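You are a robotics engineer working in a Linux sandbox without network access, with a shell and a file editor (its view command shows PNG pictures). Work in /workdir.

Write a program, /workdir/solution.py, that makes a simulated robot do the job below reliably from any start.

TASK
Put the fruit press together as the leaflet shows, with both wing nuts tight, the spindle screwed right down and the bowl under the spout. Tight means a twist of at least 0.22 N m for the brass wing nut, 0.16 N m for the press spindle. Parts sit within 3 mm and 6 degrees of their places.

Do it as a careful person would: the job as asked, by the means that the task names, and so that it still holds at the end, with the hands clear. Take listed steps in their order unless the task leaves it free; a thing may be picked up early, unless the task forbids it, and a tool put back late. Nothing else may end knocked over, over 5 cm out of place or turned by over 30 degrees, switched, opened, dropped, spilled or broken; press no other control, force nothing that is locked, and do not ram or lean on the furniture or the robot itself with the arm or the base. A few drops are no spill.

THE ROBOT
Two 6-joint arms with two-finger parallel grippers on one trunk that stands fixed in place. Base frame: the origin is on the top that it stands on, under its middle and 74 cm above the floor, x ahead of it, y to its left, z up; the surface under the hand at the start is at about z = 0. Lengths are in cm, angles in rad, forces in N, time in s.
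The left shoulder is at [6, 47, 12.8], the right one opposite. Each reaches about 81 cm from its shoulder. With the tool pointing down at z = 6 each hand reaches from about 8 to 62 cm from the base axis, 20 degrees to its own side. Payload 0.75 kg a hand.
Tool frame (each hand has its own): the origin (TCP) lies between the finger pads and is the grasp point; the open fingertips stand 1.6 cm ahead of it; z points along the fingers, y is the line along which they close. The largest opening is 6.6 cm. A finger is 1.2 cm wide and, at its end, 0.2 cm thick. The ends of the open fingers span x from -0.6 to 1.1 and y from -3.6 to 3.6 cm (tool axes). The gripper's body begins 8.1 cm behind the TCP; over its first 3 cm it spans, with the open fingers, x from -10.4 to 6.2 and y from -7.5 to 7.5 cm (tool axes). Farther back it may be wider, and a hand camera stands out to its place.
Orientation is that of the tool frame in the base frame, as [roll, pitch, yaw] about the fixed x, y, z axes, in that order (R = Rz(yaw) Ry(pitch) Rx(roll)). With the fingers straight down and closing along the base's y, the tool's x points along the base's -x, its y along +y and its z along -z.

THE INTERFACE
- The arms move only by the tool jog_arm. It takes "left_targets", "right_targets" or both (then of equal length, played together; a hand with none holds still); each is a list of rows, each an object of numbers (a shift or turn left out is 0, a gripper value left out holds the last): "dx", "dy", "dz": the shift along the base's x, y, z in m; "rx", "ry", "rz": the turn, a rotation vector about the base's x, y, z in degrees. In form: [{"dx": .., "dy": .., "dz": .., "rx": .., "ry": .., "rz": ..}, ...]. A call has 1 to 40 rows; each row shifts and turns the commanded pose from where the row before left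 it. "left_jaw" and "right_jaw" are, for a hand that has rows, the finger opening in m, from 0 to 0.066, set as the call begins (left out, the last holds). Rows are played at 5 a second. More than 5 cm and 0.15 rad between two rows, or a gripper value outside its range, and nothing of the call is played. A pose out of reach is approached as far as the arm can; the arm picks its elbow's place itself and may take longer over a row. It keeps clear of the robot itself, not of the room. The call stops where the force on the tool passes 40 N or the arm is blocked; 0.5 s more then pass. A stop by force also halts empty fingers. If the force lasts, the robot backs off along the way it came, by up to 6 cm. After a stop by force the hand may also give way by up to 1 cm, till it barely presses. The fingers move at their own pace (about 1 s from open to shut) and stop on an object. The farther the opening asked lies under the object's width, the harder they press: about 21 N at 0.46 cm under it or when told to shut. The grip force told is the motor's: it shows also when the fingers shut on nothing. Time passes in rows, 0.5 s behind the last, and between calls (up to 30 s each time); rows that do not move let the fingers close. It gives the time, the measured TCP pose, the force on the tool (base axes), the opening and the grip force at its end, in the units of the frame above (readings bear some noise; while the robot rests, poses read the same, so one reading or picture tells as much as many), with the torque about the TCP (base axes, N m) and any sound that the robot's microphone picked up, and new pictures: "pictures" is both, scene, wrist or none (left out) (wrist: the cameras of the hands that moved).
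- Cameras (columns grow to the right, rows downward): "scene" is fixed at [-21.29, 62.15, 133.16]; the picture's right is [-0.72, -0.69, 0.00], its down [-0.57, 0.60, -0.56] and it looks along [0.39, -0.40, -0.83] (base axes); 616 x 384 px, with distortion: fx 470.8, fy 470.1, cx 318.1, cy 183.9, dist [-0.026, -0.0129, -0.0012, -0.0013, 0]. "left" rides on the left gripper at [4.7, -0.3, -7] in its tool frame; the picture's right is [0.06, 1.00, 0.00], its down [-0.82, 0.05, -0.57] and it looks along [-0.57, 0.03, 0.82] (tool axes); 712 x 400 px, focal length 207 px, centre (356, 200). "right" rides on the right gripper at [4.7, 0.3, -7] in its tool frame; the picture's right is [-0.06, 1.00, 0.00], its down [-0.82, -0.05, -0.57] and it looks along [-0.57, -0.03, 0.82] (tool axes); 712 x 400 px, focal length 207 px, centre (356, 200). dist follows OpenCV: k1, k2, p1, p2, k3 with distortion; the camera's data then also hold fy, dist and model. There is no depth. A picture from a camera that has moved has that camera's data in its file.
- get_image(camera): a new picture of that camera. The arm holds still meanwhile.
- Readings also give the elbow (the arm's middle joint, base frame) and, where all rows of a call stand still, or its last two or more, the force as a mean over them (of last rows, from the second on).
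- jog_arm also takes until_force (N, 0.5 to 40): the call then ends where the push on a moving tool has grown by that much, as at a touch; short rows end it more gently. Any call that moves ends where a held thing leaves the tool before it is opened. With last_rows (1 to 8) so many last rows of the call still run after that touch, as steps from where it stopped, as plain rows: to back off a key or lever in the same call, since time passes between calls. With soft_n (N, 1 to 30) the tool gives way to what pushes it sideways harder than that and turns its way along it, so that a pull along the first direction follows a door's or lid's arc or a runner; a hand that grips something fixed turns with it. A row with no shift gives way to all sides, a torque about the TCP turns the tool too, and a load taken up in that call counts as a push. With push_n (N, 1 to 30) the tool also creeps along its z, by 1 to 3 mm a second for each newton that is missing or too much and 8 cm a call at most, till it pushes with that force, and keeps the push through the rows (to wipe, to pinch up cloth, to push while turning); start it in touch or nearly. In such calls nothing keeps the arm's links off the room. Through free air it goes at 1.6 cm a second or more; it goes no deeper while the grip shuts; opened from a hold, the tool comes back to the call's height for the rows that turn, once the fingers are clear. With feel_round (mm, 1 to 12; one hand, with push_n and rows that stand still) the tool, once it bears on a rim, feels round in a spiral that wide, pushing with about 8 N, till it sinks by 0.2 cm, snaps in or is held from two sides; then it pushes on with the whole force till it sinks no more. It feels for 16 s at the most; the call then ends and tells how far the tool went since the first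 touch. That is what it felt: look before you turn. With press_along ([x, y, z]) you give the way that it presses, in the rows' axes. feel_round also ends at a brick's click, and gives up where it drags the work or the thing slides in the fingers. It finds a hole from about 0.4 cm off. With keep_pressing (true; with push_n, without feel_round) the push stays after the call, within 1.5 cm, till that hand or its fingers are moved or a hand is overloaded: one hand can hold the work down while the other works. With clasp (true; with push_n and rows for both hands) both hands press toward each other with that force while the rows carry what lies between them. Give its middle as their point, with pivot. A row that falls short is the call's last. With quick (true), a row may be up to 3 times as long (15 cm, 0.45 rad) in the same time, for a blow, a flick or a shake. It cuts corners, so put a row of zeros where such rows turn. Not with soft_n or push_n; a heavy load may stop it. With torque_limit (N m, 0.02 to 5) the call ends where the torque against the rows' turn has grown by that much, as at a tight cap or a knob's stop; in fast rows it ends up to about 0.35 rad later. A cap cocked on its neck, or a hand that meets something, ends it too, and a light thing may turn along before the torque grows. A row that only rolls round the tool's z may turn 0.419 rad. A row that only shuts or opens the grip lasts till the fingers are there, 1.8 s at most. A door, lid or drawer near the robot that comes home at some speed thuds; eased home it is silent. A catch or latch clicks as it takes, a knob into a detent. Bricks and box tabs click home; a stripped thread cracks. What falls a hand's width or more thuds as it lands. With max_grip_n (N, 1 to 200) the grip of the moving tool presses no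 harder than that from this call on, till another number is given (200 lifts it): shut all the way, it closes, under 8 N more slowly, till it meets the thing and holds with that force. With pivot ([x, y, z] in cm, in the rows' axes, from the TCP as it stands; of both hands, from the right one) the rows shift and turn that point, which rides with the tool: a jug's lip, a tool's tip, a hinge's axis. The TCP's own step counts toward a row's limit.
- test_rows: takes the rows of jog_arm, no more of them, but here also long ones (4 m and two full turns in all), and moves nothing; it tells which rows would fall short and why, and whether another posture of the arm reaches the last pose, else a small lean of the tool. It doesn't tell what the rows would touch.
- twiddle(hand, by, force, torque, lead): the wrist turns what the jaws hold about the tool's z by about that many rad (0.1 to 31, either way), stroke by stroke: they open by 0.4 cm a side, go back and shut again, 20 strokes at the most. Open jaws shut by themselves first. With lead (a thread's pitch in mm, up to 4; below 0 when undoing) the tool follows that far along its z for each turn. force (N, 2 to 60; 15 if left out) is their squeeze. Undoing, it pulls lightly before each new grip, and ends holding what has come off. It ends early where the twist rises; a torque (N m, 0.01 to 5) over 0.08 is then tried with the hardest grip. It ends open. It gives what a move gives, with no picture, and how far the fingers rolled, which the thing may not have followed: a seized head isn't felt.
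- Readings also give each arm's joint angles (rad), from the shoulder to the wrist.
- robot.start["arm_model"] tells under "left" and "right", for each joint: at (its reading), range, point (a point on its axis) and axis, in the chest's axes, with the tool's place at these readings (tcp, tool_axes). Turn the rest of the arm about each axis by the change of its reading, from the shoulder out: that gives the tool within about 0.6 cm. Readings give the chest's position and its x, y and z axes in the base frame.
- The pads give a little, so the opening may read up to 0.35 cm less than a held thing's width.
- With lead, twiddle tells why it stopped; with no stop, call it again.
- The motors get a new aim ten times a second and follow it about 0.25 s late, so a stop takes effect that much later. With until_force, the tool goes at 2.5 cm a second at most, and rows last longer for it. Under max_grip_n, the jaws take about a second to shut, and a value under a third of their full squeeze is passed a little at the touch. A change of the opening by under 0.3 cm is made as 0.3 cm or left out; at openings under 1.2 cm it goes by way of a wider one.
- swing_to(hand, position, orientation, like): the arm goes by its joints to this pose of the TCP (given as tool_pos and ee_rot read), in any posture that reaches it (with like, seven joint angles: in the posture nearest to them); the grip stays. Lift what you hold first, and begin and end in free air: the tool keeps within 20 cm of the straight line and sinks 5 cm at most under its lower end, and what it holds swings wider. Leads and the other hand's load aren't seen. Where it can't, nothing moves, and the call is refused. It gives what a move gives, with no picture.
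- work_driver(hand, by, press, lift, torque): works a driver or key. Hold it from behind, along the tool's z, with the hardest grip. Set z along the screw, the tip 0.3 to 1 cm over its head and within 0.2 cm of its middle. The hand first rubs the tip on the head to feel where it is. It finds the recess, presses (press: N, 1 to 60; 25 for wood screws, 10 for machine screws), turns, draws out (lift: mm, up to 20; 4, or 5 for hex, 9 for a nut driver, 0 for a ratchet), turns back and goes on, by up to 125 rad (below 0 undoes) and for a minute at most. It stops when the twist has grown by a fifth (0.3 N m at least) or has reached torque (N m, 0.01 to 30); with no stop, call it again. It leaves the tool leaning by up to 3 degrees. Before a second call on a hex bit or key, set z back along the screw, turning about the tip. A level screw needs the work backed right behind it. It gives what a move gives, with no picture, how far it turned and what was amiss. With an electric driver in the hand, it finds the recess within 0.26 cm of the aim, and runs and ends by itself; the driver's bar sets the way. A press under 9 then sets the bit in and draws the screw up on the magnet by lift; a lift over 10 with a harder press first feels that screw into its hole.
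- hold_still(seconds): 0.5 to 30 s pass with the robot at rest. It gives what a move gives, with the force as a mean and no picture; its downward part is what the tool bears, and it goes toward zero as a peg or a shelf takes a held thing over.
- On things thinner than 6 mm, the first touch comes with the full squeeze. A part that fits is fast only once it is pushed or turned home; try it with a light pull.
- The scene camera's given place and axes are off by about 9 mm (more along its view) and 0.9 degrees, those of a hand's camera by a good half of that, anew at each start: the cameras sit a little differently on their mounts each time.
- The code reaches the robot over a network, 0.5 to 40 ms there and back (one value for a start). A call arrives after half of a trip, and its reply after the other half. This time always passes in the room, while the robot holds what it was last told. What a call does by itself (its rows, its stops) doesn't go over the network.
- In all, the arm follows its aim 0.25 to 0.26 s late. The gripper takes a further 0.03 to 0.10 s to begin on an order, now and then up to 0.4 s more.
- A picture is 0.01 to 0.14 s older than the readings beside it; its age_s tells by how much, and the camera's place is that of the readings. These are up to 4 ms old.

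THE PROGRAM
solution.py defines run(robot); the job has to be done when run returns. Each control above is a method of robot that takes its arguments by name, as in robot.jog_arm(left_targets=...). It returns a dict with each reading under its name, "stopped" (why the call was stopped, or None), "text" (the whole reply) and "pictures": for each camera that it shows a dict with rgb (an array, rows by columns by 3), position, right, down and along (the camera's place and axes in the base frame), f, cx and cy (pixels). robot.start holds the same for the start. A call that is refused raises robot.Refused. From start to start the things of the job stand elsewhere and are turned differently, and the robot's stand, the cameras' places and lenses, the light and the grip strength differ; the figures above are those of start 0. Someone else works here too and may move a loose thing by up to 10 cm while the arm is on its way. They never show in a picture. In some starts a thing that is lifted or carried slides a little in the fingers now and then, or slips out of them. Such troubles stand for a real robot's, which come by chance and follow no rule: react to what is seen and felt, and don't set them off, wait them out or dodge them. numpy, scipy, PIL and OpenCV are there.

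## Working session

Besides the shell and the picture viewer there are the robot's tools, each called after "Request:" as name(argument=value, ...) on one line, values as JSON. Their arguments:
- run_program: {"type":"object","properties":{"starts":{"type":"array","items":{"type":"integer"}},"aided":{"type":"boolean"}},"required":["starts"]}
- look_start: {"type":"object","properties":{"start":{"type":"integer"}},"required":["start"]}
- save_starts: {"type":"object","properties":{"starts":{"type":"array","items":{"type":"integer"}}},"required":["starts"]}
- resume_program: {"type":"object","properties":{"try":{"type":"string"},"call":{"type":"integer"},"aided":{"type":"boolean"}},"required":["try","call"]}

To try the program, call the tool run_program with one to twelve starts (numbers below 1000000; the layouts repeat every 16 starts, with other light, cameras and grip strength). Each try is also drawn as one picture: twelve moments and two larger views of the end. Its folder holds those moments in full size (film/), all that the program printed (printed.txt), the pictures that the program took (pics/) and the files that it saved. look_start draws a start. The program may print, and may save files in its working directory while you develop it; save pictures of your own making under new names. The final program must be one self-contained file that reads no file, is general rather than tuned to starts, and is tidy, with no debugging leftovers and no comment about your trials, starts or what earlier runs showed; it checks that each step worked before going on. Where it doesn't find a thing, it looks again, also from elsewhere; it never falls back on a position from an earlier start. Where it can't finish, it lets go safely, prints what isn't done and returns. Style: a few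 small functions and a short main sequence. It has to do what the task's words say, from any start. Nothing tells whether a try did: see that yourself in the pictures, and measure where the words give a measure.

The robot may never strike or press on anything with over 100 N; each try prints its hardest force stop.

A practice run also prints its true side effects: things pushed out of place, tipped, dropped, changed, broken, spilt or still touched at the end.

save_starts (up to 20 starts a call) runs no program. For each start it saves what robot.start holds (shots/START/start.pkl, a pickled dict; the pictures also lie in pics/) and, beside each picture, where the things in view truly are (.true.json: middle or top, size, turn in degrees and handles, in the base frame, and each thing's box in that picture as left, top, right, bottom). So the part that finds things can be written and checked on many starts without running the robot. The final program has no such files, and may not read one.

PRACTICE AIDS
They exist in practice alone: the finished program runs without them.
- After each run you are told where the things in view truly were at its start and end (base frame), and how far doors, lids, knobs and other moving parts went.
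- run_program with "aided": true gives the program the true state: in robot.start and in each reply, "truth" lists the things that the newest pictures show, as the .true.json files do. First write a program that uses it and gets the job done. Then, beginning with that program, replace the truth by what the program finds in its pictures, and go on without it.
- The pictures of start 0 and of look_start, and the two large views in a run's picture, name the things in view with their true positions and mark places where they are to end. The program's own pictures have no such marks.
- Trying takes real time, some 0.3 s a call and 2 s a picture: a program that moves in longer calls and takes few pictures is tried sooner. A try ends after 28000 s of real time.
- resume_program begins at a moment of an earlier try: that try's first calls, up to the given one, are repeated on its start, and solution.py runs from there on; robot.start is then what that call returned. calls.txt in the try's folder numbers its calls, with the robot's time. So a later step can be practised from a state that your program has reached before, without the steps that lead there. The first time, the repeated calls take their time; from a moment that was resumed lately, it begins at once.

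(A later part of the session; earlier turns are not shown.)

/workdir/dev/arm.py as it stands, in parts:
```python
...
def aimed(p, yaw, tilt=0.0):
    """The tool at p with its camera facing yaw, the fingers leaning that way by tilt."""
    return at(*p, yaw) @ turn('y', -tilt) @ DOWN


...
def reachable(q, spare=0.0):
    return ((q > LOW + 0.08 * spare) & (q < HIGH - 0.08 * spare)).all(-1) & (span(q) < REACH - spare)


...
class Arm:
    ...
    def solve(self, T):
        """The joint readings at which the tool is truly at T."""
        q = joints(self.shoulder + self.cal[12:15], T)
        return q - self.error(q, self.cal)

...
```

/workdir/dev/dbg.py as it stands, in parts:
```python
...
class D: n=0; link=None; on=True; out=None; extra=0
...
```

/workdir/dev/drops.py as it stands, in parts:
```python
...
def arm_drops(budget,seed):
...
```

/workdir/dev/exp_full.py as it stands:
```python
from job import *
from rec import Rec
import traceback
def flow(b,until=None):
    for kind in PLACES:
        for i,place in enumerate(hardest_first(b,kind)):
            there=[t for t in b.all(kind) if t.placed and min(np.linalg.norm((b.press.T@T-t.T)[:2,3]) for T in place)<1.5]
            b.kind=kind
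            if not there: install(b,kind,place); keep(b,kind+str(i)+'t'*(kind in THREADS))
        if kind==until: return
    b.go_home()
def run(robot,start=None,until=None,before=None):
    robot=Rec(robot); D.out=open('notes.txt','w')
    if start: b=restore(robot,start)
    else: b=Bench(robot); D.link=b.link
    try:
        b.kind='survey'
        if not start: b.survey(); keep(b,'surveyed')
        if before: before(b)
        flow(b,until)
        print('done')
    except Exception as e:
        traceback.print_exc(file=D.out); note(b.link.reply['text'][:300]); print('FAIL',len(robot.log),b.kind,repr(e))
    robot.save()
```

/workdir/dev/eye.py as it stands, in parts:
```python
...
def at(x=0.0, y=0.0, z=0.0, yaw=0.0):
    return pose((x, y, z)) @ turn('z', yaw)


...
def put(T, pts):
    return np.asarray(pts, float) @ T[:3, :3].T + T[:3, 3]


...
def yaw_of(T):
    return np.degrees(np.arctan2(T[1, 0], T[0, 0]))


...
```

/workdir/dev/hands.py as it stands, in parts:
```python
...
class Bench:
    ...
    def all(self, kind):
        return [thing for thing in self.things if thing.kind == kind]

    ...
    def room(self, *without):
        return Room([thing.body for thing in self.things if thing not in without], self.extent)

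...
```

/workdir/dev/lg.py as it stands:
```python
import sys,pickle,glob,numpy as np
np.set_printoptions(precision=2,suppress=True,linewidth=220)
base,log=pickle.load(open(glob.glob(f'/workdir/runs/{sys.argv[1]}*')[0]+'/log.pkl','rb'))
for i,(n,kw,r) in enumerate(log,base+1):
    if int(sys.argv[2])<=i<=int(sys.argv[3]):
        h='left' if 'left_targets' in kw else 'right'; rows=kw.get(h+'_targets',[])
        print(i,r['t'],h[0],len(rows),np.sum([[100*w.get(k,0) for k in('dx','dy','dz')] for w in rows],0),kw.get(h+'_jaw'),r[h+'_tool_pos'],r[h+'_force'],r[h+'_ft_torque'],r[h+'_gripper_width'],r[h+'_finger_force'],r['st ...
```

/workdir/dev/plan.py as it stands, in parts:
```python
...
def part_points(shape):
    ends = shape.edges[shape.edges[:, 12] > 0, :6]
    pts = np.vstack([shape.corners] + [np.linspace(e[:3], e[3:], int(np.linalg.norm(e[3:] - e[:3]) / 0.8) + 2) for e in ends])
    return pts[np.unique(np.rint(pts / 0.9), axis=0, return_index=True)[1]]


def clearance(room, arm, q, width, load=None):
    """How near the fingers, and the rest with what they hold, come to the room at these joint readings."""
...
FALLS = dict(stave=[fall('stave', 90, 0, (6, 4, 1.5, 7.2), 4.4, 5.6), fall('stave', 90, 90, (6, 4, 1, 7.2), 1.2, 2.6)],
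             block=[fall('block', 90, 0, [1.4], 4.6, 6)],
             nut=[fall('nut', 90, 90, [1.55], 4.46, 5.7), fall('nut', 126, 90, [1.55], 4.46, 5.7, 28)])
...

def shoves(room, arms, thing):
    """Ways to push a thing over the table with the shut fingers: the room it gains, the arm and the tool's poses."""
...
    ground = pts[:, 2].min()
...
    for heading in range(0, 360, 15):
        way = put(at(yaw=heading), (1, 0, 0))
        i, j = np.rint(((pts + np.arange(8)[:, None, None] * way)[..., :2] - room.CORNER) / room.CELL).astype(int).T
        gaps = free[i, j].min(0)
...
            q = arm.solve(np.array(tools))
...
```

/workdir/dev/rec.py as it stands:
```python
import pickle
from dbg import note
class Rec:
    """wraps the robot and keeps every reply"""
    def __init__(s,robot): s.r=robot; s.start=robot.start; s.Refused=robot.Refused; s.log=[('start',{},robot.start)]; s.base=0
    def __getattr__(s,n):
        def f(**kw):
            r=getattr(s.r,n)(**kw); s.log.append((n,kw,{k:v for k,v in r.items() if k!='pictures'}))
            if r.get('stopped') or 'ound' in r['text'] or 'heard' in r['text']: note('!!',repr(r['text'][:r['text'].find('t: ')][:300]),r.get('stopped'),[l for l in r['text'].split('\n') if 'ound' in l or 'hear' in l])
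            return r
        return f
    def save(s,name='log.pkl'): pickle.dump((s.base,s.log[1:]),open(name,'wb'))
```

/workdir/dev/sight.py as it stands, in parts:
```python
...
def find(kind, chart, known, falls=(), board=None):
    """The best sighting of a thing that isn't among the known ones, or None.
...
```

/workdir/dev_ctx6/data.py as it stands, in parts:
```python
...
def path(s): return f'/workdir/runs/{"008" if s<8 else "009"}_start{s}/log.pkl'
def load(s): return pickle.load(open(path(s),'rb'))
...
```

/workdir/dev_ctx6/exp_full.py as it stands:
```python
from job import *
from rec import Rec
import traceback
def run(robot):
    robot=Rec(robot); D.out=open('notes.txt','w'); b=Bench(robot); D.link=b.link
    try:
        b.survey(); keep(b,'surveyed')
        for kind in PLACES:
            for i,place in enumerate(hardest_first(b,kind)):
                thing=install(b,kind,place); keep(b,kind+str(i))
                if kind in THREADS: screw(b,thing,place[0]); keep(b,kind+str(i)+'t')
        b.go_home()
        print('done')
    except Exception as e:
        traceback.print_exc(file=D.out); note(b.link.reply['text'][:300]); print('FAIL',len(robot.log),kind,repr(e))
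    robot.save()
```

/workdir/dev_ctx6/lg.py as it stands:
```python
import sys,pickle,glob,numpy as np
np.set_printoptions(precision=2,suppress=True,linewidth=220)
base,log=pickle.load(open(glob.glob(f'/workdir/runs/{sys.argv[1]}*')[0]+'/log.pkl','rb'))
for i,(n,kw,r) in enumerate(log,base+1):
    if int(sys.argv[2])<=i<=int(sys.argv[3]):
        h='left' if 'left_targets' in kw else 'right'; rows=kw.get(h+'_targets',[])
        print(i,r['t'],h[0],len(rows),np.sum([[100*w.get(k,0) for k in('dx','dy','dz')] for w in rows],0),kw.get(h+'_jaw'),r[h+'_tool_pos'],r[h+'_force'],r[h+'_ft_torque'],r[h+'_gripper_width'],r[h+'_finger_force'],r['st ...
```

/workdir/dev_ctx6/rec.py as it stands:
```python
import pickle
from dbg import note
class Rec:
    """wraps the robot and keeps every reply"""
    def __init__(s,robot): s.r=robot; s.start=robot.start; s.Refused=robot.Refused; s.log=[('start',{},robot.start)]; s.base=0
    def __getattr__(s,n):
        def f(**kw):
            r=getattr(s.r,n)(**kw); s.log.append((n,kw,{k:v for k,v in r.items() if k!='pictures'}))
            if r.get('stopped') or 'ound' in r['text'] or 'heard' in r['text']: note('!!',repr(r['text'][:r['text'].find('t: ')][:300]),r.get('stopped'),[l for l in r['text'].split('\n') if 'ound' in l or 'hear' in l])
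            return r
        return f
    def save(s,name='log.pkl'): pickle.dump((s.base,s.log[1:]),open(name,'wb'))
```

Request:
resume_program(try="034_start13", call=215, aided=true)

```text
start 13: the program ran to its end; ended at 536 s after 60 calls; force stops 0; side effects: none; picture: runs/036_start13/film.png
truly, at the start (base frame, cm): press stave middle [42.1, 40.6, 4.6], turned -119.0 degrees; press stave middle [40.1, 37.1, 4.6], turned -119.0 degrees; press stave middle [38.1, 33.6, 4.6], turned -119.0 degrees; press stave middle [36.2, 30.1, 4.6], turned -119.0 degrees; press stave middle [47.8, 37.4, 4.6], turned -119.0 degrees; press stave middle [45.9, 33.9, 4.6], turned -119.0 degrees; press stave middle [43.9, 30.4, 4.6], turned -119.0 degrees; press stave middle [41.9, 26.9, 4.6], turned -119.0 degrees; press hoop middle [47.6, 56.7, 0.9], turned 171.0 degrees; drain grid middle [25.0, 58.7, 0.8], turned 137.0 degrees; pressing plate middle [54.5, 10.4, 1.9], turned 13.0 degrees; packing block middle [10.8, -23.3, 1.2], turned 42.0 degrees; cross beam middle [39.7, -24.5, 1.1], turned -87.0 degrees; cider bowl middle [7.6, -8.6, 1.7], turned -169.0 degrees; brass wing nut middle [17.8, -27.7, 1.1], turned -72.0 degrees; brass wing nut middle [21.0, -51.7, 1.1], turned -162.0 degrees
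truly, at the end (base frame, cm): press stave middle [42.1, 40.6, 4.6], turned -119.0 degrees; press stave middle [40.1, 37.1, 4.6], turned -119.0 degrees; press stave middle [38.1, 33.6, 4.6], turned -119.0 degrees; press stave middle [36.2, 30.2, 4.6], turned -119.0 degrees; press stave middle [47.8, 37.4, 4.6], turned -119.0 degrees; press stave middle [45.9, 33.9, 4.6], turned -119.0 degrees; press stave middle [43.9, 30.4, 4.6], turned -119.0 degrees; press stave middle [35.3, 26.5, 2.2], turned -116.0 degrees; press hoop middle [47.6, 56.7, 0.9], turned 171.0 degrees; drain grid middle [31.1, 4.9, 7.2], turned 89.0 degrees; pressing plate middle [31.0, 5.0, 9.9], turned 14.0 degrees; packing block middle [31.1, 5.1, 13.0], turned 0.0 degrees; cross beam middle [39.7, -24.5, 1.1], turned -87.0 degrees; cider bowl middle [7.6, -8.6, 1.7], turned -169.0 degrees; brass wing nut middle [17.8, -27.7, 1.1], turned -72.0 degrees; brass wing nut middle [21.0, -51.7, 1.1], turned -162.0 degrees
FAIL 61 survey Mishap('the stave could not be put in its place')
```

```bash
cd /workdir; python dev/rep.py 035; python dev/rep.py 036
```

```text
035_start11 stl0w l0w l0w l24w L0
   440  RELOCATE stave [23.19 21.24 0.6 ] t89 
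   440 stave MISHAP the stave is out of reach 
   448 stave RELOCATE stave [22.87 21.25 0.6 ] t90 
   448 stave SHOVE left [28.12 21.25 2.1 ] [20.12 21.25 2.1 ]
   464 stave RELOCATE stave [14.92 20.67 0.6 ] t90 
036_start13 stl0 l0 l0 l0 l0 l0 l0 l0 l0 l0 l0 l0 l0 l0
   219  RELOCATE stave [35.57 26.85 2.2 ] t90 T [35.3 26.5 2.2] y-116 t90 f0.0
   219 stave MISHAP the stave is out of reach T [35.3 26.5 2.2] y-116 t90 f0.0
   223 stave RELOCATE stave [35.52 26.84 2.2 ] t90 T [35.3 26.5 2.2] y-116 t90 f0.0
   223 stave MISHAP the stave is out of reach T [35.3 26.5 2.2] y-116 t90 f0.0
   227 stave RELOCATE stave [35.53 26.84 2.2 ] t90 T [35.3 26.5 2.2] y-116 t90 f0.0
   227 stave MISHAP the stave is out of reach T [35.3 26.5 2.2] y-116 t90 f0.0
   231 stave RELOCATE stave [35.56 26.83 2.2 ] t90 T [35.3 26.5 2.2] y-116 t90 f0.0
   231 stave MISHAP the stave is out of reach T [35.3 26.5 2.2] y-116 t90 f0.0
   235 stave RELOCATE stave [35.52 26.88 2.2 ] t90 T [35.3 26.5 2.2] y-116 t90 f0.0
   235 stave MISHAP the stave is out of reach T [35.3 26.5 2.2] y-116 t90 f0.0
   239 stave RELOCATE stave [35.51 26.89 2.2 ] t90 T [35.3 26.5 2.2] y-116 t90 f0.0
   239 stave MISHAP the stave is out of reach T [35.3 26.5 2.2] y-116 t90 f0.0
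   243 stave RELOCATE stave [35.53 26.85 2.2 ] t90 T [35.3 26.5 2.2] y-116 t90 f0.0
   243 stave MISHAP the stave is out of reach T [35.3 26.5 2.2] y-116 t90 f0.0
   247 stave RELOCATE stave [35.52 26.88 2.2 ] t90 T [35.3 26.5 2.2] y-116 t90 f0.0
   247 stave MISHAP the stave is out of reach T [35.3 26.5 2.2] y-116 t90 f0.0
```

```bash
cd /workdir/dev; python - <<'EOF'
def between(f, a, b, new):
    s=open(f).read(); i=s.index(a); j=s.index(b,i) if b else len(s); open(f,'w').write(s[:i]+new+s[j:])
between('plan.py', "def shoves(", None, '''def shoves(room, arms, thing):
    """Ways to push a thing over the table with the shut fingers: the room it gains, the arm and the tool's poses."""
    pts, middle = put(thing.T, part_points(thing.shape)), thing.middle
    ground = pts[:, 2].min()
    free = cv2.dilate((room.layers[..., 0] < ground + 0.4).astype(np.uint8), np.ones((7, 7), np.uint8))
    free = cv2.distanceTransform(free, cv2.DIST_L2, 5) * room.CELL
    for heading in range(0, 360, 15):
        way = put(at(yaw=heading), (1, 0, 0))
        i, j = np.rint(((pts + np.arange(8)[:, None, None] * way)[..., :2] - room.CORNER) / room.CELL).astype(int).T
        gaps = free[i, j].min(0)
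        behind = middle + way * (((pts - middle) @ way).min() - 1.1)
        merit = min(gaps[-1], 8) - 0.1 * np.linalg.norm(middle + 7 * way - (25, 0, 0))
        for arm, yaw, tilt in itertools.product(arms, range(0, 360, 30), (0, 25)) if gaps[1:].all() else ():
            tools = [aimed((*(behind + on * way)[:2], ground + up), yaw, tilt) @ at(z=-1.5)
                     for on, up in ((0, 4.5), (0, 0.8), (4, 0.8), (8, 0.8))]
            q = arm.solve(np.array(tools))
            if reachable(q, 0.5).all() and clearance(room, arm, q, 0).min() > 0.15:
                yield merit - 0.2 * abs(q[0, 5]) - 0.02 * tilt, arm, tools
''')
EOF
cat > /tmp/p2.py <<'EOF'
import sys,pickle,time; sys.path.insert(0,'/workdir/dev')
from job import *
from dbg import D; D.on=False
n,b=pickle.load(open('/workdir/runs/034_start13/block0.pkl','rb'))
for t in b.things: t.shape=SHAPES[t.kind]
th=min(b.all('stave'),key=lambda t:np.linalg.norm(t.middle[:2]-(41.9,26.9)))
th.T=at(35.55,26.85,0,-116+90)@FALLS['stave'][1].rest
print(b.all('rack')[0].T[:3,3],yaw_of(b.all('rack')[0].T))
t0=time.time(); L=sorted(shoves(b.room(th),b.arms,th),key=lambda w:-w[0]); print(len(L),time.time()-t0)
for m,a,tools in L[:3]: print(m,a.name,tools[1][:3,3],tools[-1][:3,3],tools[0][:3,2])
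EOF
python /tmp/p2.py
```

```text
[42.24 34.14 -0.  ] 60.90376812493966
0 0.2934854030609131
```

```bash
cd /workdir/dev; python - <<'EOF'
def between(f, a, b, new):
    s=open(f).read(); i=s.index(a); j=s.index(b,i) if b else len(s); open(f,'w').write(s[:i]+new+s[j:])
between('plan.py', "    for heading in range(0, 360, 15):", None, '''    for heading, length in itertools.product(range(0, 360, 15), (3, 7)):
        way = put(at(yaw=heading), (1, 0, 0))
        swept = pts + np.arange(1, length + 1)[:, None, None] * way
        gaps = free[tuple(np.rint((swept[..., :2] - room.CORNER) / room.CELL).astype(int).T)].min(0)
        behind = middle + way * (((pts - middle) @ way).min() - 1.1)
        merit = min(gaps[-1], 8) - 0.1 * np.linalg.norm(middle + length * way - (25, 0, 0))
        for arm, yaw, tilt in itertools.product(arms, range(0, 360, 30), (0, 15, 30)) if gaps.all() else ():
            tools = [aimed((*(behind + on * way)[:2], ground + up), yaw, tilt) @ at(z=-1.5)
                     for on, up in ((0, 4.5), (0, 0.8), (length / 2, 0.8), (length + 1, 0.8))]
            q = arm.solve(np.array(tools))
            if reachable(q, 0.5).all() and clearance(room, arm, q, 0).min() > 0.15:
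                yield merit - 0.2 * abs(q[0, 5]) - 0.02 * tilt, arm, tools
''')
EOF
python /tmp/p2.py
```

```text
[42.24 34.14 -0.  ] 60.90376812493966
3 0.9955143928527832
-3.0018362683779234 left [30.7  28.15  2.3 ] [34.56 27.11  2.3 ] [ 0.  0. -1.]
-3.078418106683827 left [39.06 23.34  2.3 ] [36.23 26.17  2.3 ] [ 0.  0. -1.]
-3.5652384156994086 left [29.95 28.15  2.1 ] [33.81 27.11  2.1 ] [ 0.5   0.   -0.87]
```

```bash
cd /workdir/dev; cat > exp.py <<'EOF'
import exp_full, drops
def run(robot):
    drops.arm_drops(dict(nut=4,bowl=1,beam=1,spindle=1,hoop=1),int(abs(robot.start['left_tool_pos'][0])*100))
    exp_full.run(robot)
EOF
python -c "import exp"
```

```text
(no output)
```

Request:
run_program(starts=[11,12,13,14,15], aided=true)

```text
start 11: the program ran to its end; ended at 1093 s after 584 calls; force stops 0; side effects: none; picture: runs/037_start11/film.png
truly, at the start (base frame, cm): press stave middle [33.3, 35.3, 4.6], turned -87.0 degrees; press stave middle [33.5, 31.3, 4.6], turned -87.0 degrees; press stave middle [33.7, 27.3, 4.6], turned -87.0 degrees; press stave middle [33.9, 23.3, 4.6], turned -87.0 degrees; press stave middle [39.9, 35.6, 4.6], turned -87.0 degrees; press stave middle [40.1, 31.6, 4.6], turned -87.0 degrees; press stave middle [40.3, 27.6, 4.6], turned -87.0 degrees; press stave middle [40.5, 23.6, 4.6], turned -87.0 degrees; press hoop middle [42.8, 53.8, 0.9], turned -172.0 degrees; drain grid middle [8.7, 21.8, 0.8], turned -171.0 degrees; pressing plate middle [33.0, -16.1, 1.9], turned -144.0 degrees; packing block middle [39.7, -32.3, 1.2], turned -95.0 degrees; cross beam middle [45.9, -25.8, 1.1], turned -89.0 degrees; cider bowl middle [13.9, -20.7, 1.7], turned -84.0 degrees; brass wing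 nut middle [21.6, -28.1, 1.1], turned -15.0 degrees; brass wing nut middle [17.5, -37.5, 1.1], turned -132.0 degrees
truly, at the end (base frame, cm): 
FAIL 585 beam Mishap('the beam is lost')

start 12: the program ran to its end; ended at 2751 s after 1600 calls; force stops 0; side effects: none; picture: runs/037_start12/film.png
truly, at the start (base frame, cm): press stave middle [33.1, 32.3, 4.6], turned -86.0 degrees; press stave middle [33.4, 28.4, 4.6], turned -86.0 degrees; press stave middle [33.7, 24.4, 4.6], turned -86.0 degrees; press stave middle [33.9, 20.4, 4.6], turned -86.0 degrees; press stave middle [39.7, 32.8, 4.6], turned -86.0 degrees; press stave middle [40.0, 28.8, 4.6], turned -86.0 degrees; press stave middle [40.2, 24.8, 4.6], turned -86.0 degrees; press stave middle [40.5, 20.8, 4.6], turned -86.0 degrees; press hoop middle [57.3, 35.6, 0.9], turned -93.0 degrees; drain grid middle [34.0, 44.0, 0.8], turned 103.0 degrees; pressing plate middle [39.4, -27.9, 1.9], turned -86.0 degrees; packing block middle [21.3, -22.9, 1.2], turned -167.0 degrees; cross beam middle [50.4, -32.1, 1.1], turned -87.0 degrees; cider bowl middle [13.5, -27.4, 1.7], turned 105.0 degrees; brass wing nut middle [25.0, -34.3, 1.1], turned 95.0 degrees; brass wing nut middle [22.3, -44.8, 1.1], turned 25.0 degrees
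truly, at the end (base frame, cm): press stave middle [43.5, -6.3, 10.4], turned -68.0 degrees; press stave middle [38.5, -6.2, 10.4], turned -114.0 degrees; press stave middle [34.7, -2.6, 10.4], turned -157.0 degrees; press stave middle [43.6, 6.2, 10.4], turned -112.0 degrees; press stave middle [47.3, 2.6, 10.4], turned -157.0 degrees; press stave middle [38.4, 6.2, 10.4], turned -67.0 degrees; press stave middle [34.8, 2.5, 10.4], turned 158.0 degrees; press stave middle [47.3, -2.6, 10.4], turned 157.0 degrees; press hoop middle [41.1, 0.1, 13.9], turned 23.0 degrees; pressing plate middle [41.1, 0.0, 9.9], turned -89.0 degrees; packing block middle [41.0, 0.1, 13.0], turned -90.0 degrees; cross beam middle [41.0, 0.1, 17.6], turned 90.0 degrees; cider bowl middle [13.5, -27.4, 1.7], turned 105.0 degrees; brass wing nut middle [41.0, -11.8, 19.0], turned 163.0 degrees; brass wing nut middle [41.0, 11.8, 18.9], turned 83.0 degrees; press spindle middle [41.0, 0.1, 21.1], turned 101.0 degrees
FAIL 1601 spindle Mishap('the arm fell short')

start 13: the program ran to its end; ended at 1152 s after 643 calls; force stops 0; side effects: none; picture: runs/037_start13/film.png
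truly, at the start (base frame, cm): press stave middle [42.1, 40.6, 4.6], turned -119.0 degrees; press stave middle [40.1, 37.1, 4.6], turned -119.0 degrees; press stave middle [38.1, 33.6, 4.6], turned -119.0 degrees; press stave middle [36.2, 30.1, 4.6], turned -119.0 degrees; press stave middle [47.8, 37.4, 4.6], turned -119.0 degrees; press stave middle [45.9, 33.9, 4.6], turned -119.0 degrees; press stave middle [43.9, 30.4, 4.6], turned -119.0 degrees; press stave middle [41.9, 26.9, 4.6], turned -119.0 degrees; press hoop middle [47.6, 56.7, 0.9], turned 171.0 degrees; drain grid middle [25.0, 58.7, 0.8], turned 137.0 degrees; pressing plate middle [54.5, 10.4, 1.9], turned 13.0 degrees; packing block middle [10.8, -23.3, 1.2], turned 42.0 degrees; cross beam middle [39.7, -24.5, 1.1], turned -87.0 degrees; cider bowl middle [7.6, -8.6, 1.7], turned -169.0 degrees; brass wing nut middle [17.8, -27.7, 1.1], turned -72.0 degrees; brass wing nut middle [21.0, -51.7, 1.1], turned -162.0 degrees
truly, at the end (base frame, cm): press stave middle [28.4, -1.3, 10.4], turned -112.0 degrees; press stave middle [24.8, 2.4, 10.4], turned -157.0 degrees; press stave middle [28.4, 11.2, 10.4], turned -67.0 degrees; press stave middle [37.3, 2.3, 10.4], turned 158.0 degrees; press stave middle [33.6, 11.3, 10.4], turned -112.0 degrees; press stave middle [24.8, 7.5, 10.4], turned 158.0 degrees; press stave middle [33.7, -1.3, 10.4], turned -68.0 degrees; press hoop middle [31.2, 4.9, 13.9], turned 158.0 degrees; drain grid middle [31.0, 4.9, 7.2], turned 90.0 degrees; pressing plate middle [31.0, 5.0, 9.9], turned 12.0 degrees; packing block middle [31.0, 5.0, 13.0], turned 0.0 degrees; cross beam middle [31.9, -13.3, 1.5], turned -16.0 degrees; cider bowl middle [7.6, -8.6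, 1.7], turned -169.0 degrees; brass wing nut middle [17.8, -27.7, 1.1], turned -72.0 degrees; brass wing nut middle [21.0, -51.7, 1.1], turned -162.0 degrees; press spindle middle [37.6, -50.0, 1.1], turned -117.0 degrees
FAIL 644 beam Mishap('the beam is lost')

start 14: the program ran to its end; ended at 2745 s after 1350 calls; force stops 0; side effects: none; picture: runs/037_start14/film.png
truly, at the start (base frame, cm): press stave middle [52.3, 44.5, 4.6], turned -115.0 degrees; press stave middle [50.6, 40.9, 4.6], turned -115.0 degrees; press stave middle [48.9, 37.3, 4.6], turned -115.0 degrees; press stave middle [47.3, 33.6, 4.6], turned -115.0 degrees; press stave middle [58.3, 41.7, 4.6], turned -115.0 degrees; press stave middle [56.6, 38.1, 4.6], turned -115.0 degrees; press stave middle [54.9, 34.5, 4.6], turned -115.0 degrees; press stave middle [53.2, 30.9, 4.6], turned -115.0 degrees; press hoop middle [52.7, 61.2, 0.9], turned 63.0 degrees; drain grid middle [16.3, 28.8, 0.8], turned 175.0 degrees; pressing plate middle [61.1, 15.0, 1.9], turned -32.0 degrees; packing block middle [14.5, -33.5, 1.2], turned 30.0 degrees; cross beam middle [48.4, -26.4, 1.1], turned -93.0 degrees; cider bowl middle [14.9, -12.4, 1.7], turned -90.0 degrees; brass wing nut middle [25.6, -19.4, 1.1], turned -1.0 degrees; brass wing nut middle [39.2, -52.3, 1.1], turned -155.0 degrees
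truly, at the end (base frame, cm): press stave middle [38.4, 16.2, 10.4], turned -67.0 degrees; press stave middle [38.4, 3.7, 10.4], turned -112.0 degrees; press stave middle [34.8, 12.6, 10.4], turned 157.0 degrees; press stave middle [43.6, 3.7, 10.4], turned -67.0 degrees; press stave middle [34.7, 7.4, 10.4], turned -158.0 degrees; press stave middle [47.2, 12.6, 10.4], turned -158.0 degrees; press stave middle [47.2, 7.4, 10.4], turned 157.0 degrees; press hoop middle [40.9, 10.0, 13.9], turned 68.0 degrees; drain grid middle [41.3, 9.8, 7.2], turned -90.0 degrees; pressing plate middle [41.1, 10.0, 9.9], turned -16.0 degrees; packing block middle [41.0, 9.9, 13.0], turned 180.0 degrees; cross beam middle [41.0, 9.9, 17.6], turned -90.0 degrees; cider bowl middle [28.3, 9.9, 3.1], turned -16.0 degrees; brass wing nut middle [41.0, -1.8, 19.0], turned 35.0 degrees; brass wing nut middle [41.0, 21.8, 18.9], turned -177.0 degrees; press spindle middle [41.0, 9.9, 17.9], turned 107.0 degrees
done

start 15: the program ran to its end; ended at 898 s after 468 calls; force stops 0; side effects: none; picture: runs/037_start15/film.png
truly, at the start (base frame, cm): press stave middle [53.7, 35.1, 4.6], turned -129.0 degrees; press stave middle [51.2, 31.9, 4.6], turned -129.0 degrees; press stave middle [48.7, 28.8, 4.6], turned -129.0 degrees; press stave middle [46.2, 25.7, 4.6], turned -129.0 degrees; press stave middle [58.9, 30.9, 4.6], turned -129.0 degrees; press stave middle [56.4, 27.8, 4.6], turned -129.0 degrees; press stave middle [53.9, 24.7, 4.6], turned -129.0 degrees; press stave middle [51.4, 21.6, 4.6], turned -129.0 degrees; press hoop middle [50.6, 51.9, 0.9], turned 139.0 degrees; drain grid middle [24.0, 38.5, 0.8], turned 90.0 degrees; pressing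 plate middle [39.2, -20.4, 1.9], turned -96.0 degrees; packing block middle [28.1, -51.6, 1.2], turned 47.0 degrees; cross beam middle [45.0, -44.8, 1.1], turned -98.0 degrees; cider bowl middle [25.5, -16.1, 1.7], turned -129.0 degrees; brass wing nut middle [3.3, -25.0, 1.1], turned 4.0 degrees; brass wing nut middle [19.8, -38.2, 1.1], turned 122.0 degrees
truly, at the end (base frame, cm): press stave middle [29.7, 7.6, 10.4], turned 158.0 degrees; press stave middle [29.8, 2.4, 10.4], turned -158.0 degrees; press stave middle [42.2, 7.6, 10.4], turned -158.0 degrees; press stave middle [33.4, -1.2, 10.4], turned -112.0 degrees; press stave middle [38.7, -1.3, 10.4], turned 112.0 degrees; press hoop middle [36.0, 5.0, 13.9], turned 158.0 degrees; drain grid middle [36.0, 4.9, 7.2], turned -89.0 degrees; pressing plate middle [36.0, 5.0, 9.9], turned -97.0 degrees; cross beam middle [47.6, -45.0, 1.5], turned -100.0 degrees; cider bowl middle [25.5, -16.1, 1.7], turned -129.0 degrees; brass wing nut middle [3.3, -25.0, 1.1], turned 4.0 degrees; brass wing nut middle [19.8, -38.2, 1.1], turned 122.0 degrees; press spindle middle [34.9, -33.9, 1.1], turned 105.0 degrees; screw holder middle [34.3, -38.5, 1.5], turned -83.0 degrees
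FAIL 469 beam Mishap('the beam is lost')
```

```bash
cd /workdir; N=26 python dev/rep.py 037 | cut -c1-150
```

```text
037_start11 grL8 L16 plR16(3) blR24(2) stL16w L24 L16(2) L0(2) L8 L8 L8(8) L16(3) hoL8 L8 L8 ber0 L16
   22 grid MISHAP the grid is not where it was T [ 5.9 12.8 0.8] y-170 t0 f0.0
   29 grid RELOCATE grid [ 5.58 12.54 0.78] t0 T [ 5.9 12.8 0.8] y-170 t0 f0.0
   455 hoop DROP hoop [47.03 42.73 11.88]
   461 hoop RELOCATE hoop [43.51 54.26 0.85] t0 T [43.2 54.9 0.9] y-178 t0 f0.0
   470 hoop MISHAP stopped in row 7 (left hand): the held thing left the tool T [42.9 54.8 0.9] y-178 t0 f0.0
   476 hoop RELOCATE hoop [43.22 54.14 0.85] t0 T [42.9 54.8 0.9] y-178 t0 f0.0
   536 beam MISHAP stopped in row 7 (left hand): the held thing left the tool T [ 15.6 -10.6 1.1] y-72 t179 f-0.2
   545 beam REFIT beam 0.1 [-1.2 -0.6 8.5 -3.3 -3.6 -0.8] 
   584 beam RELOCATE beam LOST 
037_start12 grL16(2) plR16(3) blR24 stL24 L16 L32w l0 R24 L8 L8(2) L16(6) L32 hoL8 L8 L8 beR24 R24(3) nuR8 r52 R8 R8 R24 R24 R16(2) s13 r8 L8 s13 spR1
   411 hoop DROP hoop [55.9 34.26 14.52]
   417 hoop RELOCATE hoop [56.56 34.86 0.85] t0 T [56.1 35.4 0.9] y-93 t0 f0.0
   431 hoop MISHAP stopped in row 23 (left hand): the held thing left the tool T [45.1 23.7 2.3] y-175 t10 f-0.3
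   456 hoop RELOCATE hoop [45.68 23.22 0.85] t0 T [45.1 23.7 2.3] y-175 t10 f-0.3
   500 beam DROP beam [ 44.63 -25.8 16.88]
   506 beam RELOCATE beam [ 46.51 -28.84 1.11] t0 T [ 46.6 -28.3 1.1] y-63 t0 f0.0
   579 nut DROP nut [ 31.26 -26.06 10.93]
   585 nut RELOCATE nut [ 35.68 -28.22 0.82] t125 T [ 35.8 -27.7 0.8] y157 t126 f-0.5
   623 nut DROP nut [ 22.04 -11.48 8.22]
   633 nut RELOCATE nut [ 16.91 -14.04 1.04] t0 T [ 16.9 -13.8 1.1] y-92 t0 f0.0
   637 nut MISHAP the nut is not where it was T [ 9.4 -7.6 1.1] y-105 t0 f0.0
   645 nut RELOCATE nut [ 9.37 -7.76 1.04] t0 T [ 9.4 -7.6 1.1] y-105 t0 f0.0
   661 nut DROP nut [13.4 -7.6 3.94]
   671 nut RELOCATE nut [10.92 -7.53 1.04] t0 T [10.9 -7.4 1.1] y-106 t0 f0.0
   686 nut DROP nut [13.87 -7.91 3.41]
   696 nut RELOCATE nut [11.99 -7.51 1.04] t0 T [12. -7.4 1.1] y-107 t0 f0.0
   1081 spindle MISHAP stopped in row 8 (right hand): the held thing left the tool 
   1087 spindle RELOCATE spindle [ 34.81 -42.66 1.16] t91 
   1167 spindle MISHAP fork stuck [ -4.9 -8.6 11.5 13. 22.9 -79.1] [ 0.6 1.4 -0.1]
   1184 spindle MISHAP fork stuck [ -5.6 -5.2 3.4 30.9 33.2 -134. ] [ 0.7 1.5 -0.9]
   1199 spindle MISHAP fork blocked [ 5. -8.2 8.4 0.5 -0.6 -0.7] [ -5.3 -13.7 2.8]
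   1215 spindle MISHAP fork stuck [ -9. -10.4 14.3 18.8 24.6 -100.6] [ 0.5 0.9 -1.7]
   1225 spindle !! '' stopped in row 6 (right hand): the arm was blocked []
   1225 spindle MISHAP fork blocked [-6.1 -5. 29. -3.3 2.9 0.8] [-2.7 -2.2 -3.2]
   1232 spindle MISHAP fork blocked [-6.5 -9.9 35.6 -3.7 2.4 0.4] [1.8 2.8 2.6]
   1240 spindle MISHAP fork blocked [-0.8 -1.3 19.5 -3.7 2.8 0.3] [-1.4 -2.5 -1.9]
037_start13 grL8(2) plL16(2) blR16 stL16w(2) L16(3) L0 L8(2) L8 L0 L8(2) L8 L8(4) hoL8 L8 beR24
   194 stave MISHAP not in place
   203 stave REFIT stave 0.65 [-2.2 -7.5 -2.8 -4.8 1.3 -0.8] T [37.3 2.5 10.4] y158 t0 f6.4
   203 stave RELOCATE stave [37.86 2.79 10.4 ] t0 T [37.3 2.5 10.4] y158 t0 f6.4
   380 stave MISHAP the stave does not go in T [37.6 7. 12.3] y-158 t5 f8.1
   542 hoop DROP hoop [48.46 53.35 7.66]
   548 hoop RELOCATE hoop [47.54 57.11 0.85] t0 T [47.4 56.7 0.9] y171 t0 f0.0
   594 beam DROP beam [ 31.28 -11.62 22.48]
   640 beam !! '' stopped in row 10 (right hand): the arm was blocked []
   643 beam RELOCATE beam LOST T [ 31.9 -13.3 1.5] y-16 t90 f0.0
037_start14 grL8 plL24(2) blr32 L0 L8 stL16w L24 L0 L8 L8 L8 L8 L8 hoL8 L8 ber8 L8 nuR24 r52 R24 R24 R24 l24 r0 R24(3) s16 r24 L0(2) s14 spR4 s12 boL2
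   99 block MISHAP the block is not where it was T [10.7 -5.5 1.2] y2 t0 f0.0
   108 block RELOCATE block [10.89 -5.18 1.21] t0 T [10.7 -5.5 1.2] y2 t0 f0.0
   365 hoop DROP hoop [52.39 59.29 8.42]
   371 hoop RELOCATE hoop [51.14 62.79 0.85] t0 T [51.9 61.9 0.9] y63 t0 f0.0
   476 nut DROP nut [34.72 -7.51 17.1 ]
   488 nut RELOCATE nut [ 28.74 -10.92 0.82] t125 T [ 28.4 -11.5 0.8] y28 t126 f-0.5
   522 nut DROP nut [ 27.04 -15.56 10.62]
   532 nut RELOCATE nut [ 27.22 -15.22 1.04] t0 T [ 26.8 -15.8 1.1] y-18 t0 f0.0
   547 nut DROP nut [ 29.9 -11.26 14.2 ]
   557 nut RELOCATE nut [ 27.33 -15.09 1.04] t0 T [ 26.9 -15.6 1.1] y-17 t0 f0.0
   573 nut DROP nut [33.96 -6.96 18.36]
   585 nut RELOCATE nut [ 23.62 -10.58 0.82] t125 T [ 23.3 -11.1 0.8] y155 t126 f-0.5
   600 nut MISHAP stopped in row 17 (left hand): the held thing left the tool T [17.3 4.6 0.9] y-173 t90 f-0.6
   609 nut RELOCATE nut [17.37 5.09 0.92] t90 T [17.3 4.6 0.9] y-173 t90 f-0.6
   619 nut MISHAP the fingers missed the nut T [17.8 2.2 1.1] y101 t0 f0.0
   627 nut RELOCATE nut [17.99 2.58 1.04] t0 T [17.8 2.2 1.1] y101 t0 f0.0
   823 nut MISHAP fork stuck [ 5.1 -2.4 -2.4 -17.9 -29.2 156.6] [-1.2 -0.4 0.7]
   848 nut MISHAP fork stuck [ -7.8 -3. -6. 19.2 16.1 -139.4] [ 1.2 1.2 -2.1]
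   1181 spindle MISHAP fork stuck [ -0.6 -2.7 17.8 -3. 8.2 152.5] [-0.2 -1.2 0.3]
   1196 spindle MISHAP fork stuck [ -6.7 10.1 15.5 -1.4 4.9 -112.6] [ 1.2 -0.8 -1.7]
   1260 spindle MISHAP fork stuck [ 8.1 2.5 22.6 8.8 9.7 163.8] [-1.7 3.1 -0.7]
   1307 bowl DROP bowl [15.21 -8.84 6.49]
   1316 bowl RELOCATE bowl [14.76 -9.52 1.65] t0 T [14.5 -9.9 1.7] y-91 t0 f0.0
037_start15 grL8(2) plR24(2) blR24 stL24w(2) L32 L16(3) L8 L0 L8 L8 L8(2) hoL8 L8 beR32
   377 hoop DROP hoop [51.71 50.11 12.33]
   383 hoop RELOCATE hoop [52.04 51.6 0.85] t0 T [50.7 52. 0.9] y139 t0 f0.0
   423 beam DROP beam [ 47.63 -37.97 15.51]
   468 beam RELOCATE beam LOST T [ 47.6 -45. 1.5] y-100 t90 f0.0
```

```bash
cd /workdir; awk -F'[][]' '$2>=1150 && $2<=1243' runs/037_start12/notes.txt | grep -v "\] press" | cut -c1-140; python dev/lg.py 037_start12 1157 1170 | cut -c1-130; tail -32 runs/037_start12/notes.txt | grep -E "File|MISHAP" | cut -c1-130
```

```text
[1152] fork 24 [ 1.3 -1.1 -1.6 -0.2  0.2 -0.2] -45.9
[1153] turned 175.55 [  1.7   3.3 -11. ] [5.1 7.  3.6] [-0.06, -0.03, 0.06] 3.25
[1158] measure spindle 0.67 [ 0.04  0.07 18.  ] -67.81 0.44 
[1164] fork 24 [ 0.1 -0.9 -0.8 -0.1  0.1  0.1] -58.27
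[1165] turned 68.53 [ 0.2 -2.4 -0.7] [-0.7 -2.3 -0.5] [0.01, 0.01, 0.1] 3.35
[1167] MISHAP fork stuck [ -4.9  -8.6  11.5  13.   22.9 -79.1] [ 0.6  1.4 -0.1]
[1172] measure spindle 0.67 [ 0.1   0.14 17.71] -123.64 0.32 
[1181] fork 24 [0.8 0.9 0.1 0.5 0.3 0. ] -2.41
[1182] turned 124.84 [ 0.3  0.  -3.2] [-0.9 -0.8 -0.1] [-0.03, 0.02, 0.08] 3.35
[1184] MISHAP fork stuck [  -5.6   -5.2    3.4   30.9   33.2 -134. ] [ 0.7  1.5 -0.9]
[1188] measure spindle 0.65 [ 0.02  0.01 17.5 ] 121.84 0.04 
[1199] MISHAP fork blocked [ 5.  -8.2  8.4  0.5 -0.6 -0.7] [ -5.3 -13.7   2.8]
[1204] measure spindle 0.68 [ 0.02  0.1  17.55] -174.88 0.47 
[1211] fork 24 [ 0.5 -0.4 -1.3 -0.1  0.3  0.1] -131.22
[1212] turned 89.32 [ 0.7 -1.9  0.1] [-0.8 -3.  -0.3] [0.06, 0.03, 0.1] 3.37
[1215] MISHAP fork stuck [  -9.   -10.4   14.3   18.8   24.6 -100.6] [ 0.5  0.9 -1.7]
[1219] measure spindle 0.66 [-0.    0.11 17.5 ] 101.21 0.28 
[1225] !! '' stopped in row 6 (right hand): the arm was blocked; the commanded pose is now the measured one []
[1225] MISHAP fork blocked [-6.1 -5.  29.  -3.3  2.9  0.8] [-2.7 -2.2 -3.2]
[1228] measure spindle 0.65 [ 0.05  0.08 17.39] 101.26 0.25 
[1232] MISHAP fork blocked [-6.5 -9.9 35.6 -3.7  2.4  0.4] [1.8 2.8 2.6]
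[1235] measure spindle 0.65 [ 0.03  0.09 17.47] 101.38 0.18 
[1240] MISHAP fork blocked [-0.8 -1.3 19.5 -3.7  2.8  0.3] [-1.4 -2.5 -1.9]
1157 2198.3 r 30 [-0.88 -0.06 -0.28] None [39.62, -0.85, 26.88] [3.0, 6.1, 2.7] [-0.04, 0.03, -0.05] 4.35 0.0 None
1158 2199.0 r 1 [0 0 0] None [39.62, -0.85, 26.89] [3.3, 5.3, 2.9] [-0.02, 0.04, -0.08] 4.35 0.1 None
1159 2201.2 r 7 [ 0.88  0.06 -0.35] None [40.1, -1.03, 27.41] [-3.8, -5.7, -3.2] [0.03, -0.05, -0.04] 4.35 0.1 None
1160 2202.3 r 3 [-0.46  0.68 -0.4 ] None [40.02, -0.64, 27.01] [-3.7, -4.3, -2.4] [0.04, 0.01, 0.07] 4.35 0.0 None
1161 2203.4 r 3 [0.04 0.02 0.02] None [40.02, -0.63, 27.02] [-2.2, -4.8, -2.5] [0.04, 0.02, 0.04] 4.35 0.0 None
1162 2204.6 r 3 [ 0.36  0.46 -1.18] None [40.42, -0.24, 25.83] [-4.5, -4.8, -3.4] [-0.01, 0.01, 0.04] 4.35 0.0 None
1163 2205.7 r 3 [ 0.6  -0.02 -1.27] None [40.72, 0.13, 24.86] [0.0, 2.6, 2.2] [0.01, 0.04, -0.05] 4.35 0.0 None
1164 2206.8 r 2 [0 0 0] 0.033325776415269626 [40.7, 0.12, 24.68] [-1.3, -0.9, 0.0] [0.01, -0.05, -0.03] 3.35 0.0 None
1165 2210.3 r 33 [0. 0. 0.] None [40.71, -0.03, 24.55] [-0.7, -2.3, -0.5] [0.01, 0.01, 0.1] 3.35 0.5 None
1166 2212.0 r 6 [0. 0. 0.] 0.04332577641526963 [40.63, 0.04, 24.75] [-0.5, -0.1, 0.7] [0.03, 0.02, -0.04] 4.36 0.1 None
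1167 2213.3 r 6 [-0.95 -1.07  3.19] None [40.2, -0.66, 25.78] [0.6, 1.4, -0.1] [-0.04, 0.06, -0.03] 4.36 0.0 None
1168 2214.8 r 4 [0 0 0] 0.05332577641526963 [40.25, -0.65, 25.71] [1.7, 0.7, -1.1] [-0.02, 0.03, 0.02] 5.36 0.0 None
1169 2215.9 r 3 [-0.5  -0.51  1.29] None [39.81, -1.26, 26.67] [0.5, 1.1, -1.1] [0.06, 0.0, 0.06] 5.36 0.1 None
1170 2216.8 r 2 [-0.13  0.18  0.18] None [39.74, -1.2, 27.09] [0.9, 0.1, -1.7] [-0.02, -0.01, -0.04] 5.36 0.0 None
  File "/workdir/dev/hands.py", line 319, in recover
  File "/workdir/dev/hands.py", line 118, in relocate
  File "/workdir/dev/hands.py", line 91, in overlook
  File "/workdir/dev/hands.py", line 144, in travel
  File "/workdir/dev/hands.py", line 140, in go_home
  File "/workdir/dev/drops.py", line 19, in dropping
  File "/workdir/dev/hands.py", line 160, in go
  File "/workdir/dev/hands.py", line 164, in check
```

```bash
cd /workdir; cat > dev/tx.py <<'EOF'
import sys,pickle,glob,numpy as np,re
sys.path.insert(0,'/workdir/dev')
from arm import span
np.set_printoptions(precision=2,suppress=True,linewidth=220)
for d in sorted(glob.glob(f'/workdir/runs/{sys.argv[1]}*')):
    base,log=pickle.load(open(d+'/log.pkl','rb')); n=0
    for i,(c,kw,r) in enumerate(log,base+1):
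        if 'out of reach' in r['text'] or 'blocked' in str(r['stopped']):
            h='left' if 'left_targets' in kw else 'right'; j=np.array(r[h+'_joint angles']); n+=1
            if n<=int(sys.argv[2]): print(d[-7:],i,h[0],len(kw[h+'_targets']),j,re.sub(r'\s+',' ',r['text'][:r['text'].find('\nt: ')])[:int(sys.argv[3])])
    print(d[-7:],'total',n)
EOF
python dev/tx.py 037_start12 7 260;  python dev/tx.py 037_start14 5 200; python dev/tx.py 031 0 0
```

```text
start12 1165 r 33 [ 0.96  0.81  0.    0.27 -0.09  1.75  0.74] t: 2210.3 left_tool_pos: [23.28, 49.48, 30.37] left_ee_rot: [3.098, -0.033, 3.137] left_force: [-0.1, -1.0, -0.1] left_ft_torque: [0.0, 0.02, 0.01] left_gripper_width: 3.17 left_finger_force: 0.0 left_joint angles: [-0.089, -0.552, 0.0, 1.824, -0.051, 1.899, -
start12 1167 r 6 [ 0.95  0.81  0.    0.21 -0.06  1.81  0.44] t: 2213.3 left_tool_pos: [23.28, 49.48, 30.37] left_ee_rot: [3.098, -0.033, 3.137] left_force: [0.7, -0.6, -1.5] left_ft_torque: [0.0, 0.0, -0.03] left_gripper_width: 3.17 left_finger_force: 0.1 left_joint angles: [-0.089, -0.552, 0.0, 1.824, -0.051, 1.899, -0
start12 1182 r 26 [ 0.98  0.84  0.    0.23 -0.14  1.77  2.7 ] t: 2236.2 left_tool_pos: [23.28, 49.48, 30.37] left_ee_rot: [3.098, -0.033, 3.137] left_force: [-0.1, 0.7, 0.7] left_ft_torque: [-0.03, -0.01, -0.01] left_gripper_width: 3.17 left_finger_force: 0.0 left_joint angles: [-0.089, -0.552, 0.0, 1.824, -0.051, 1.899,
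start12 1184 r 6 [ 0.98  0.82  0.    0.24 -0.12  1.79  2.45] t: 2239.1 left_tool_pos: [23.28, 49.48, 30.37] left_ee_rot: [3.098, -0.033, 3.137] left_force: [0.2, -0.9, -0.1] left_ft_torque: [0.01, -0.02, -0.01] left_gripper_width: 3.17 left_finger_force: 0.1 left_joint angles: [-0.089, -0.552, 0.0, 1.824, -0.051, 1.899,
start12 1187 r 30 [ 0.97  0.8   0.    0.2  -0.12  1.84  2.44] t: 2243.0 left_tool_pos: [23.28, 49.48, 30.37] left_ee_rot: [3.098, -0.033, 3.137] left_force: [-0.9, -0.8, 0.1] left_ft_torque: [-0.01, 0.05, 0.01] left_gripper_width: 3.17 left_finger_force: 0.0 left_joint angles: [-0.089, -0.552, 0.0, 1.824, -0.051, 1.899, 
start12 1189 r 31 [ 0.96  0.74  0.    0.3  -0.1   1.8   2.29] t: 2245.2 left_tool_pos: [23.28, 49.48, 30.37] left_ee_rot: [3.098, -0.033, 3.137] left_force: [0.0, -0.5, 1.3] left_ft_torque: [0.0, -0.01, -0.01] left_gripper_width: 3.17 left_finger_force: 0.2 left_joint angles: [-0.089, -0.552, 0.0, 1.824, -0.051, 1.899, -
start12 1190 r 40 [ 0.96  0.69  0.    0.41 -0.11  1.72  3.05] t: 2249.1 left_tool_pos: [23.28, 49.48, 30.37] left_ee_rot: [3.098, -0.033, 3.137] left_force: [-0.6, -0.4, -0.3] left_ft_torque: [-0.02, 0.02, 0.0] left_gripper_width: 3.17 left_finger_force: 0.1 left_joint angles: [-0.089, -0.552, 0.0, 1.824, -0.051, 1.899, 
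start12 total 151
start14 682 r 34 [ 0.94  0.87  0.    0.23 -0.06  1.87 -1.01] t: 1309.5 left_tool_pos: [23.57, 47.33, 29.79] left_ee_rot: [-3.079, 0.011, -3.123] left_force: [0.4, 0.7, -0.4] left_ft_torque: [0.02, 0.01, 0.02] left_gripper_width: 6.59 left_finger_force: 0.2 left
start14 710 r 34 [ 0.97  0.89  0.    0.23 -0.17  1.87  0.02] t: 1359.0 left_tool_pos: [23.56, 47.33, 29.79] left_ee_rot: [-3.079, 0.011, -3.123] left_force: [0.0, 1.1, 0.2] left_ft_torque: [-0.03, 0.01, -0.01] left_gripper_width: 6.59 left_finger_force: 0.0 lef
start14 725 r 30 [ 0.96  0.87  0.    0.27 -0.15  1.87  2.5 ] t: 1383.7 left_tool_pos: [23.56, 47.33, 29.79] left_ee_rot: [-3.079, 0.011, -3.123] left_force: [-0.8, -0.1, -0.2] left_ft_torque: [-0.03, 0.01, 0.0] left_gripper_width: 6.59 left_finger_force: 0.1 le
start14 730 r 32 [ 0.97  0.84  0.    0.22 -0.14  1.93  2.24] t: 1389.7 left_tool_pos: [23.56, 47.33, 29.79] left_ee_rot: [-3.079, 0.011, -3.123] left_force: [-0.5, 0.5, -0.5] left_ft_torque: [-0.02, -0.03, -0.02] left_gripper_width: 6.59 left_finger_force: 0.1 
start14 732 r 32 [ 0.97  0.82  0.    0.25 -0.12  1.92  2.02] t: 1391.8 left_tool_pos: [23.56, 47.33, 29.79] left_ee_rot: [-3.079, 0.011, -3.123] left_force: [0.0, 0.7, -0.5] left_ft_torque: [0.01, 0.0, 0.02] left_gripper_width: 6.59 left_finger_force: 0.0 left_
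start14 total 32
start10 total 0
_start6 total 15
_start7 total 6
_start8 total 23
_start9 total 1
```

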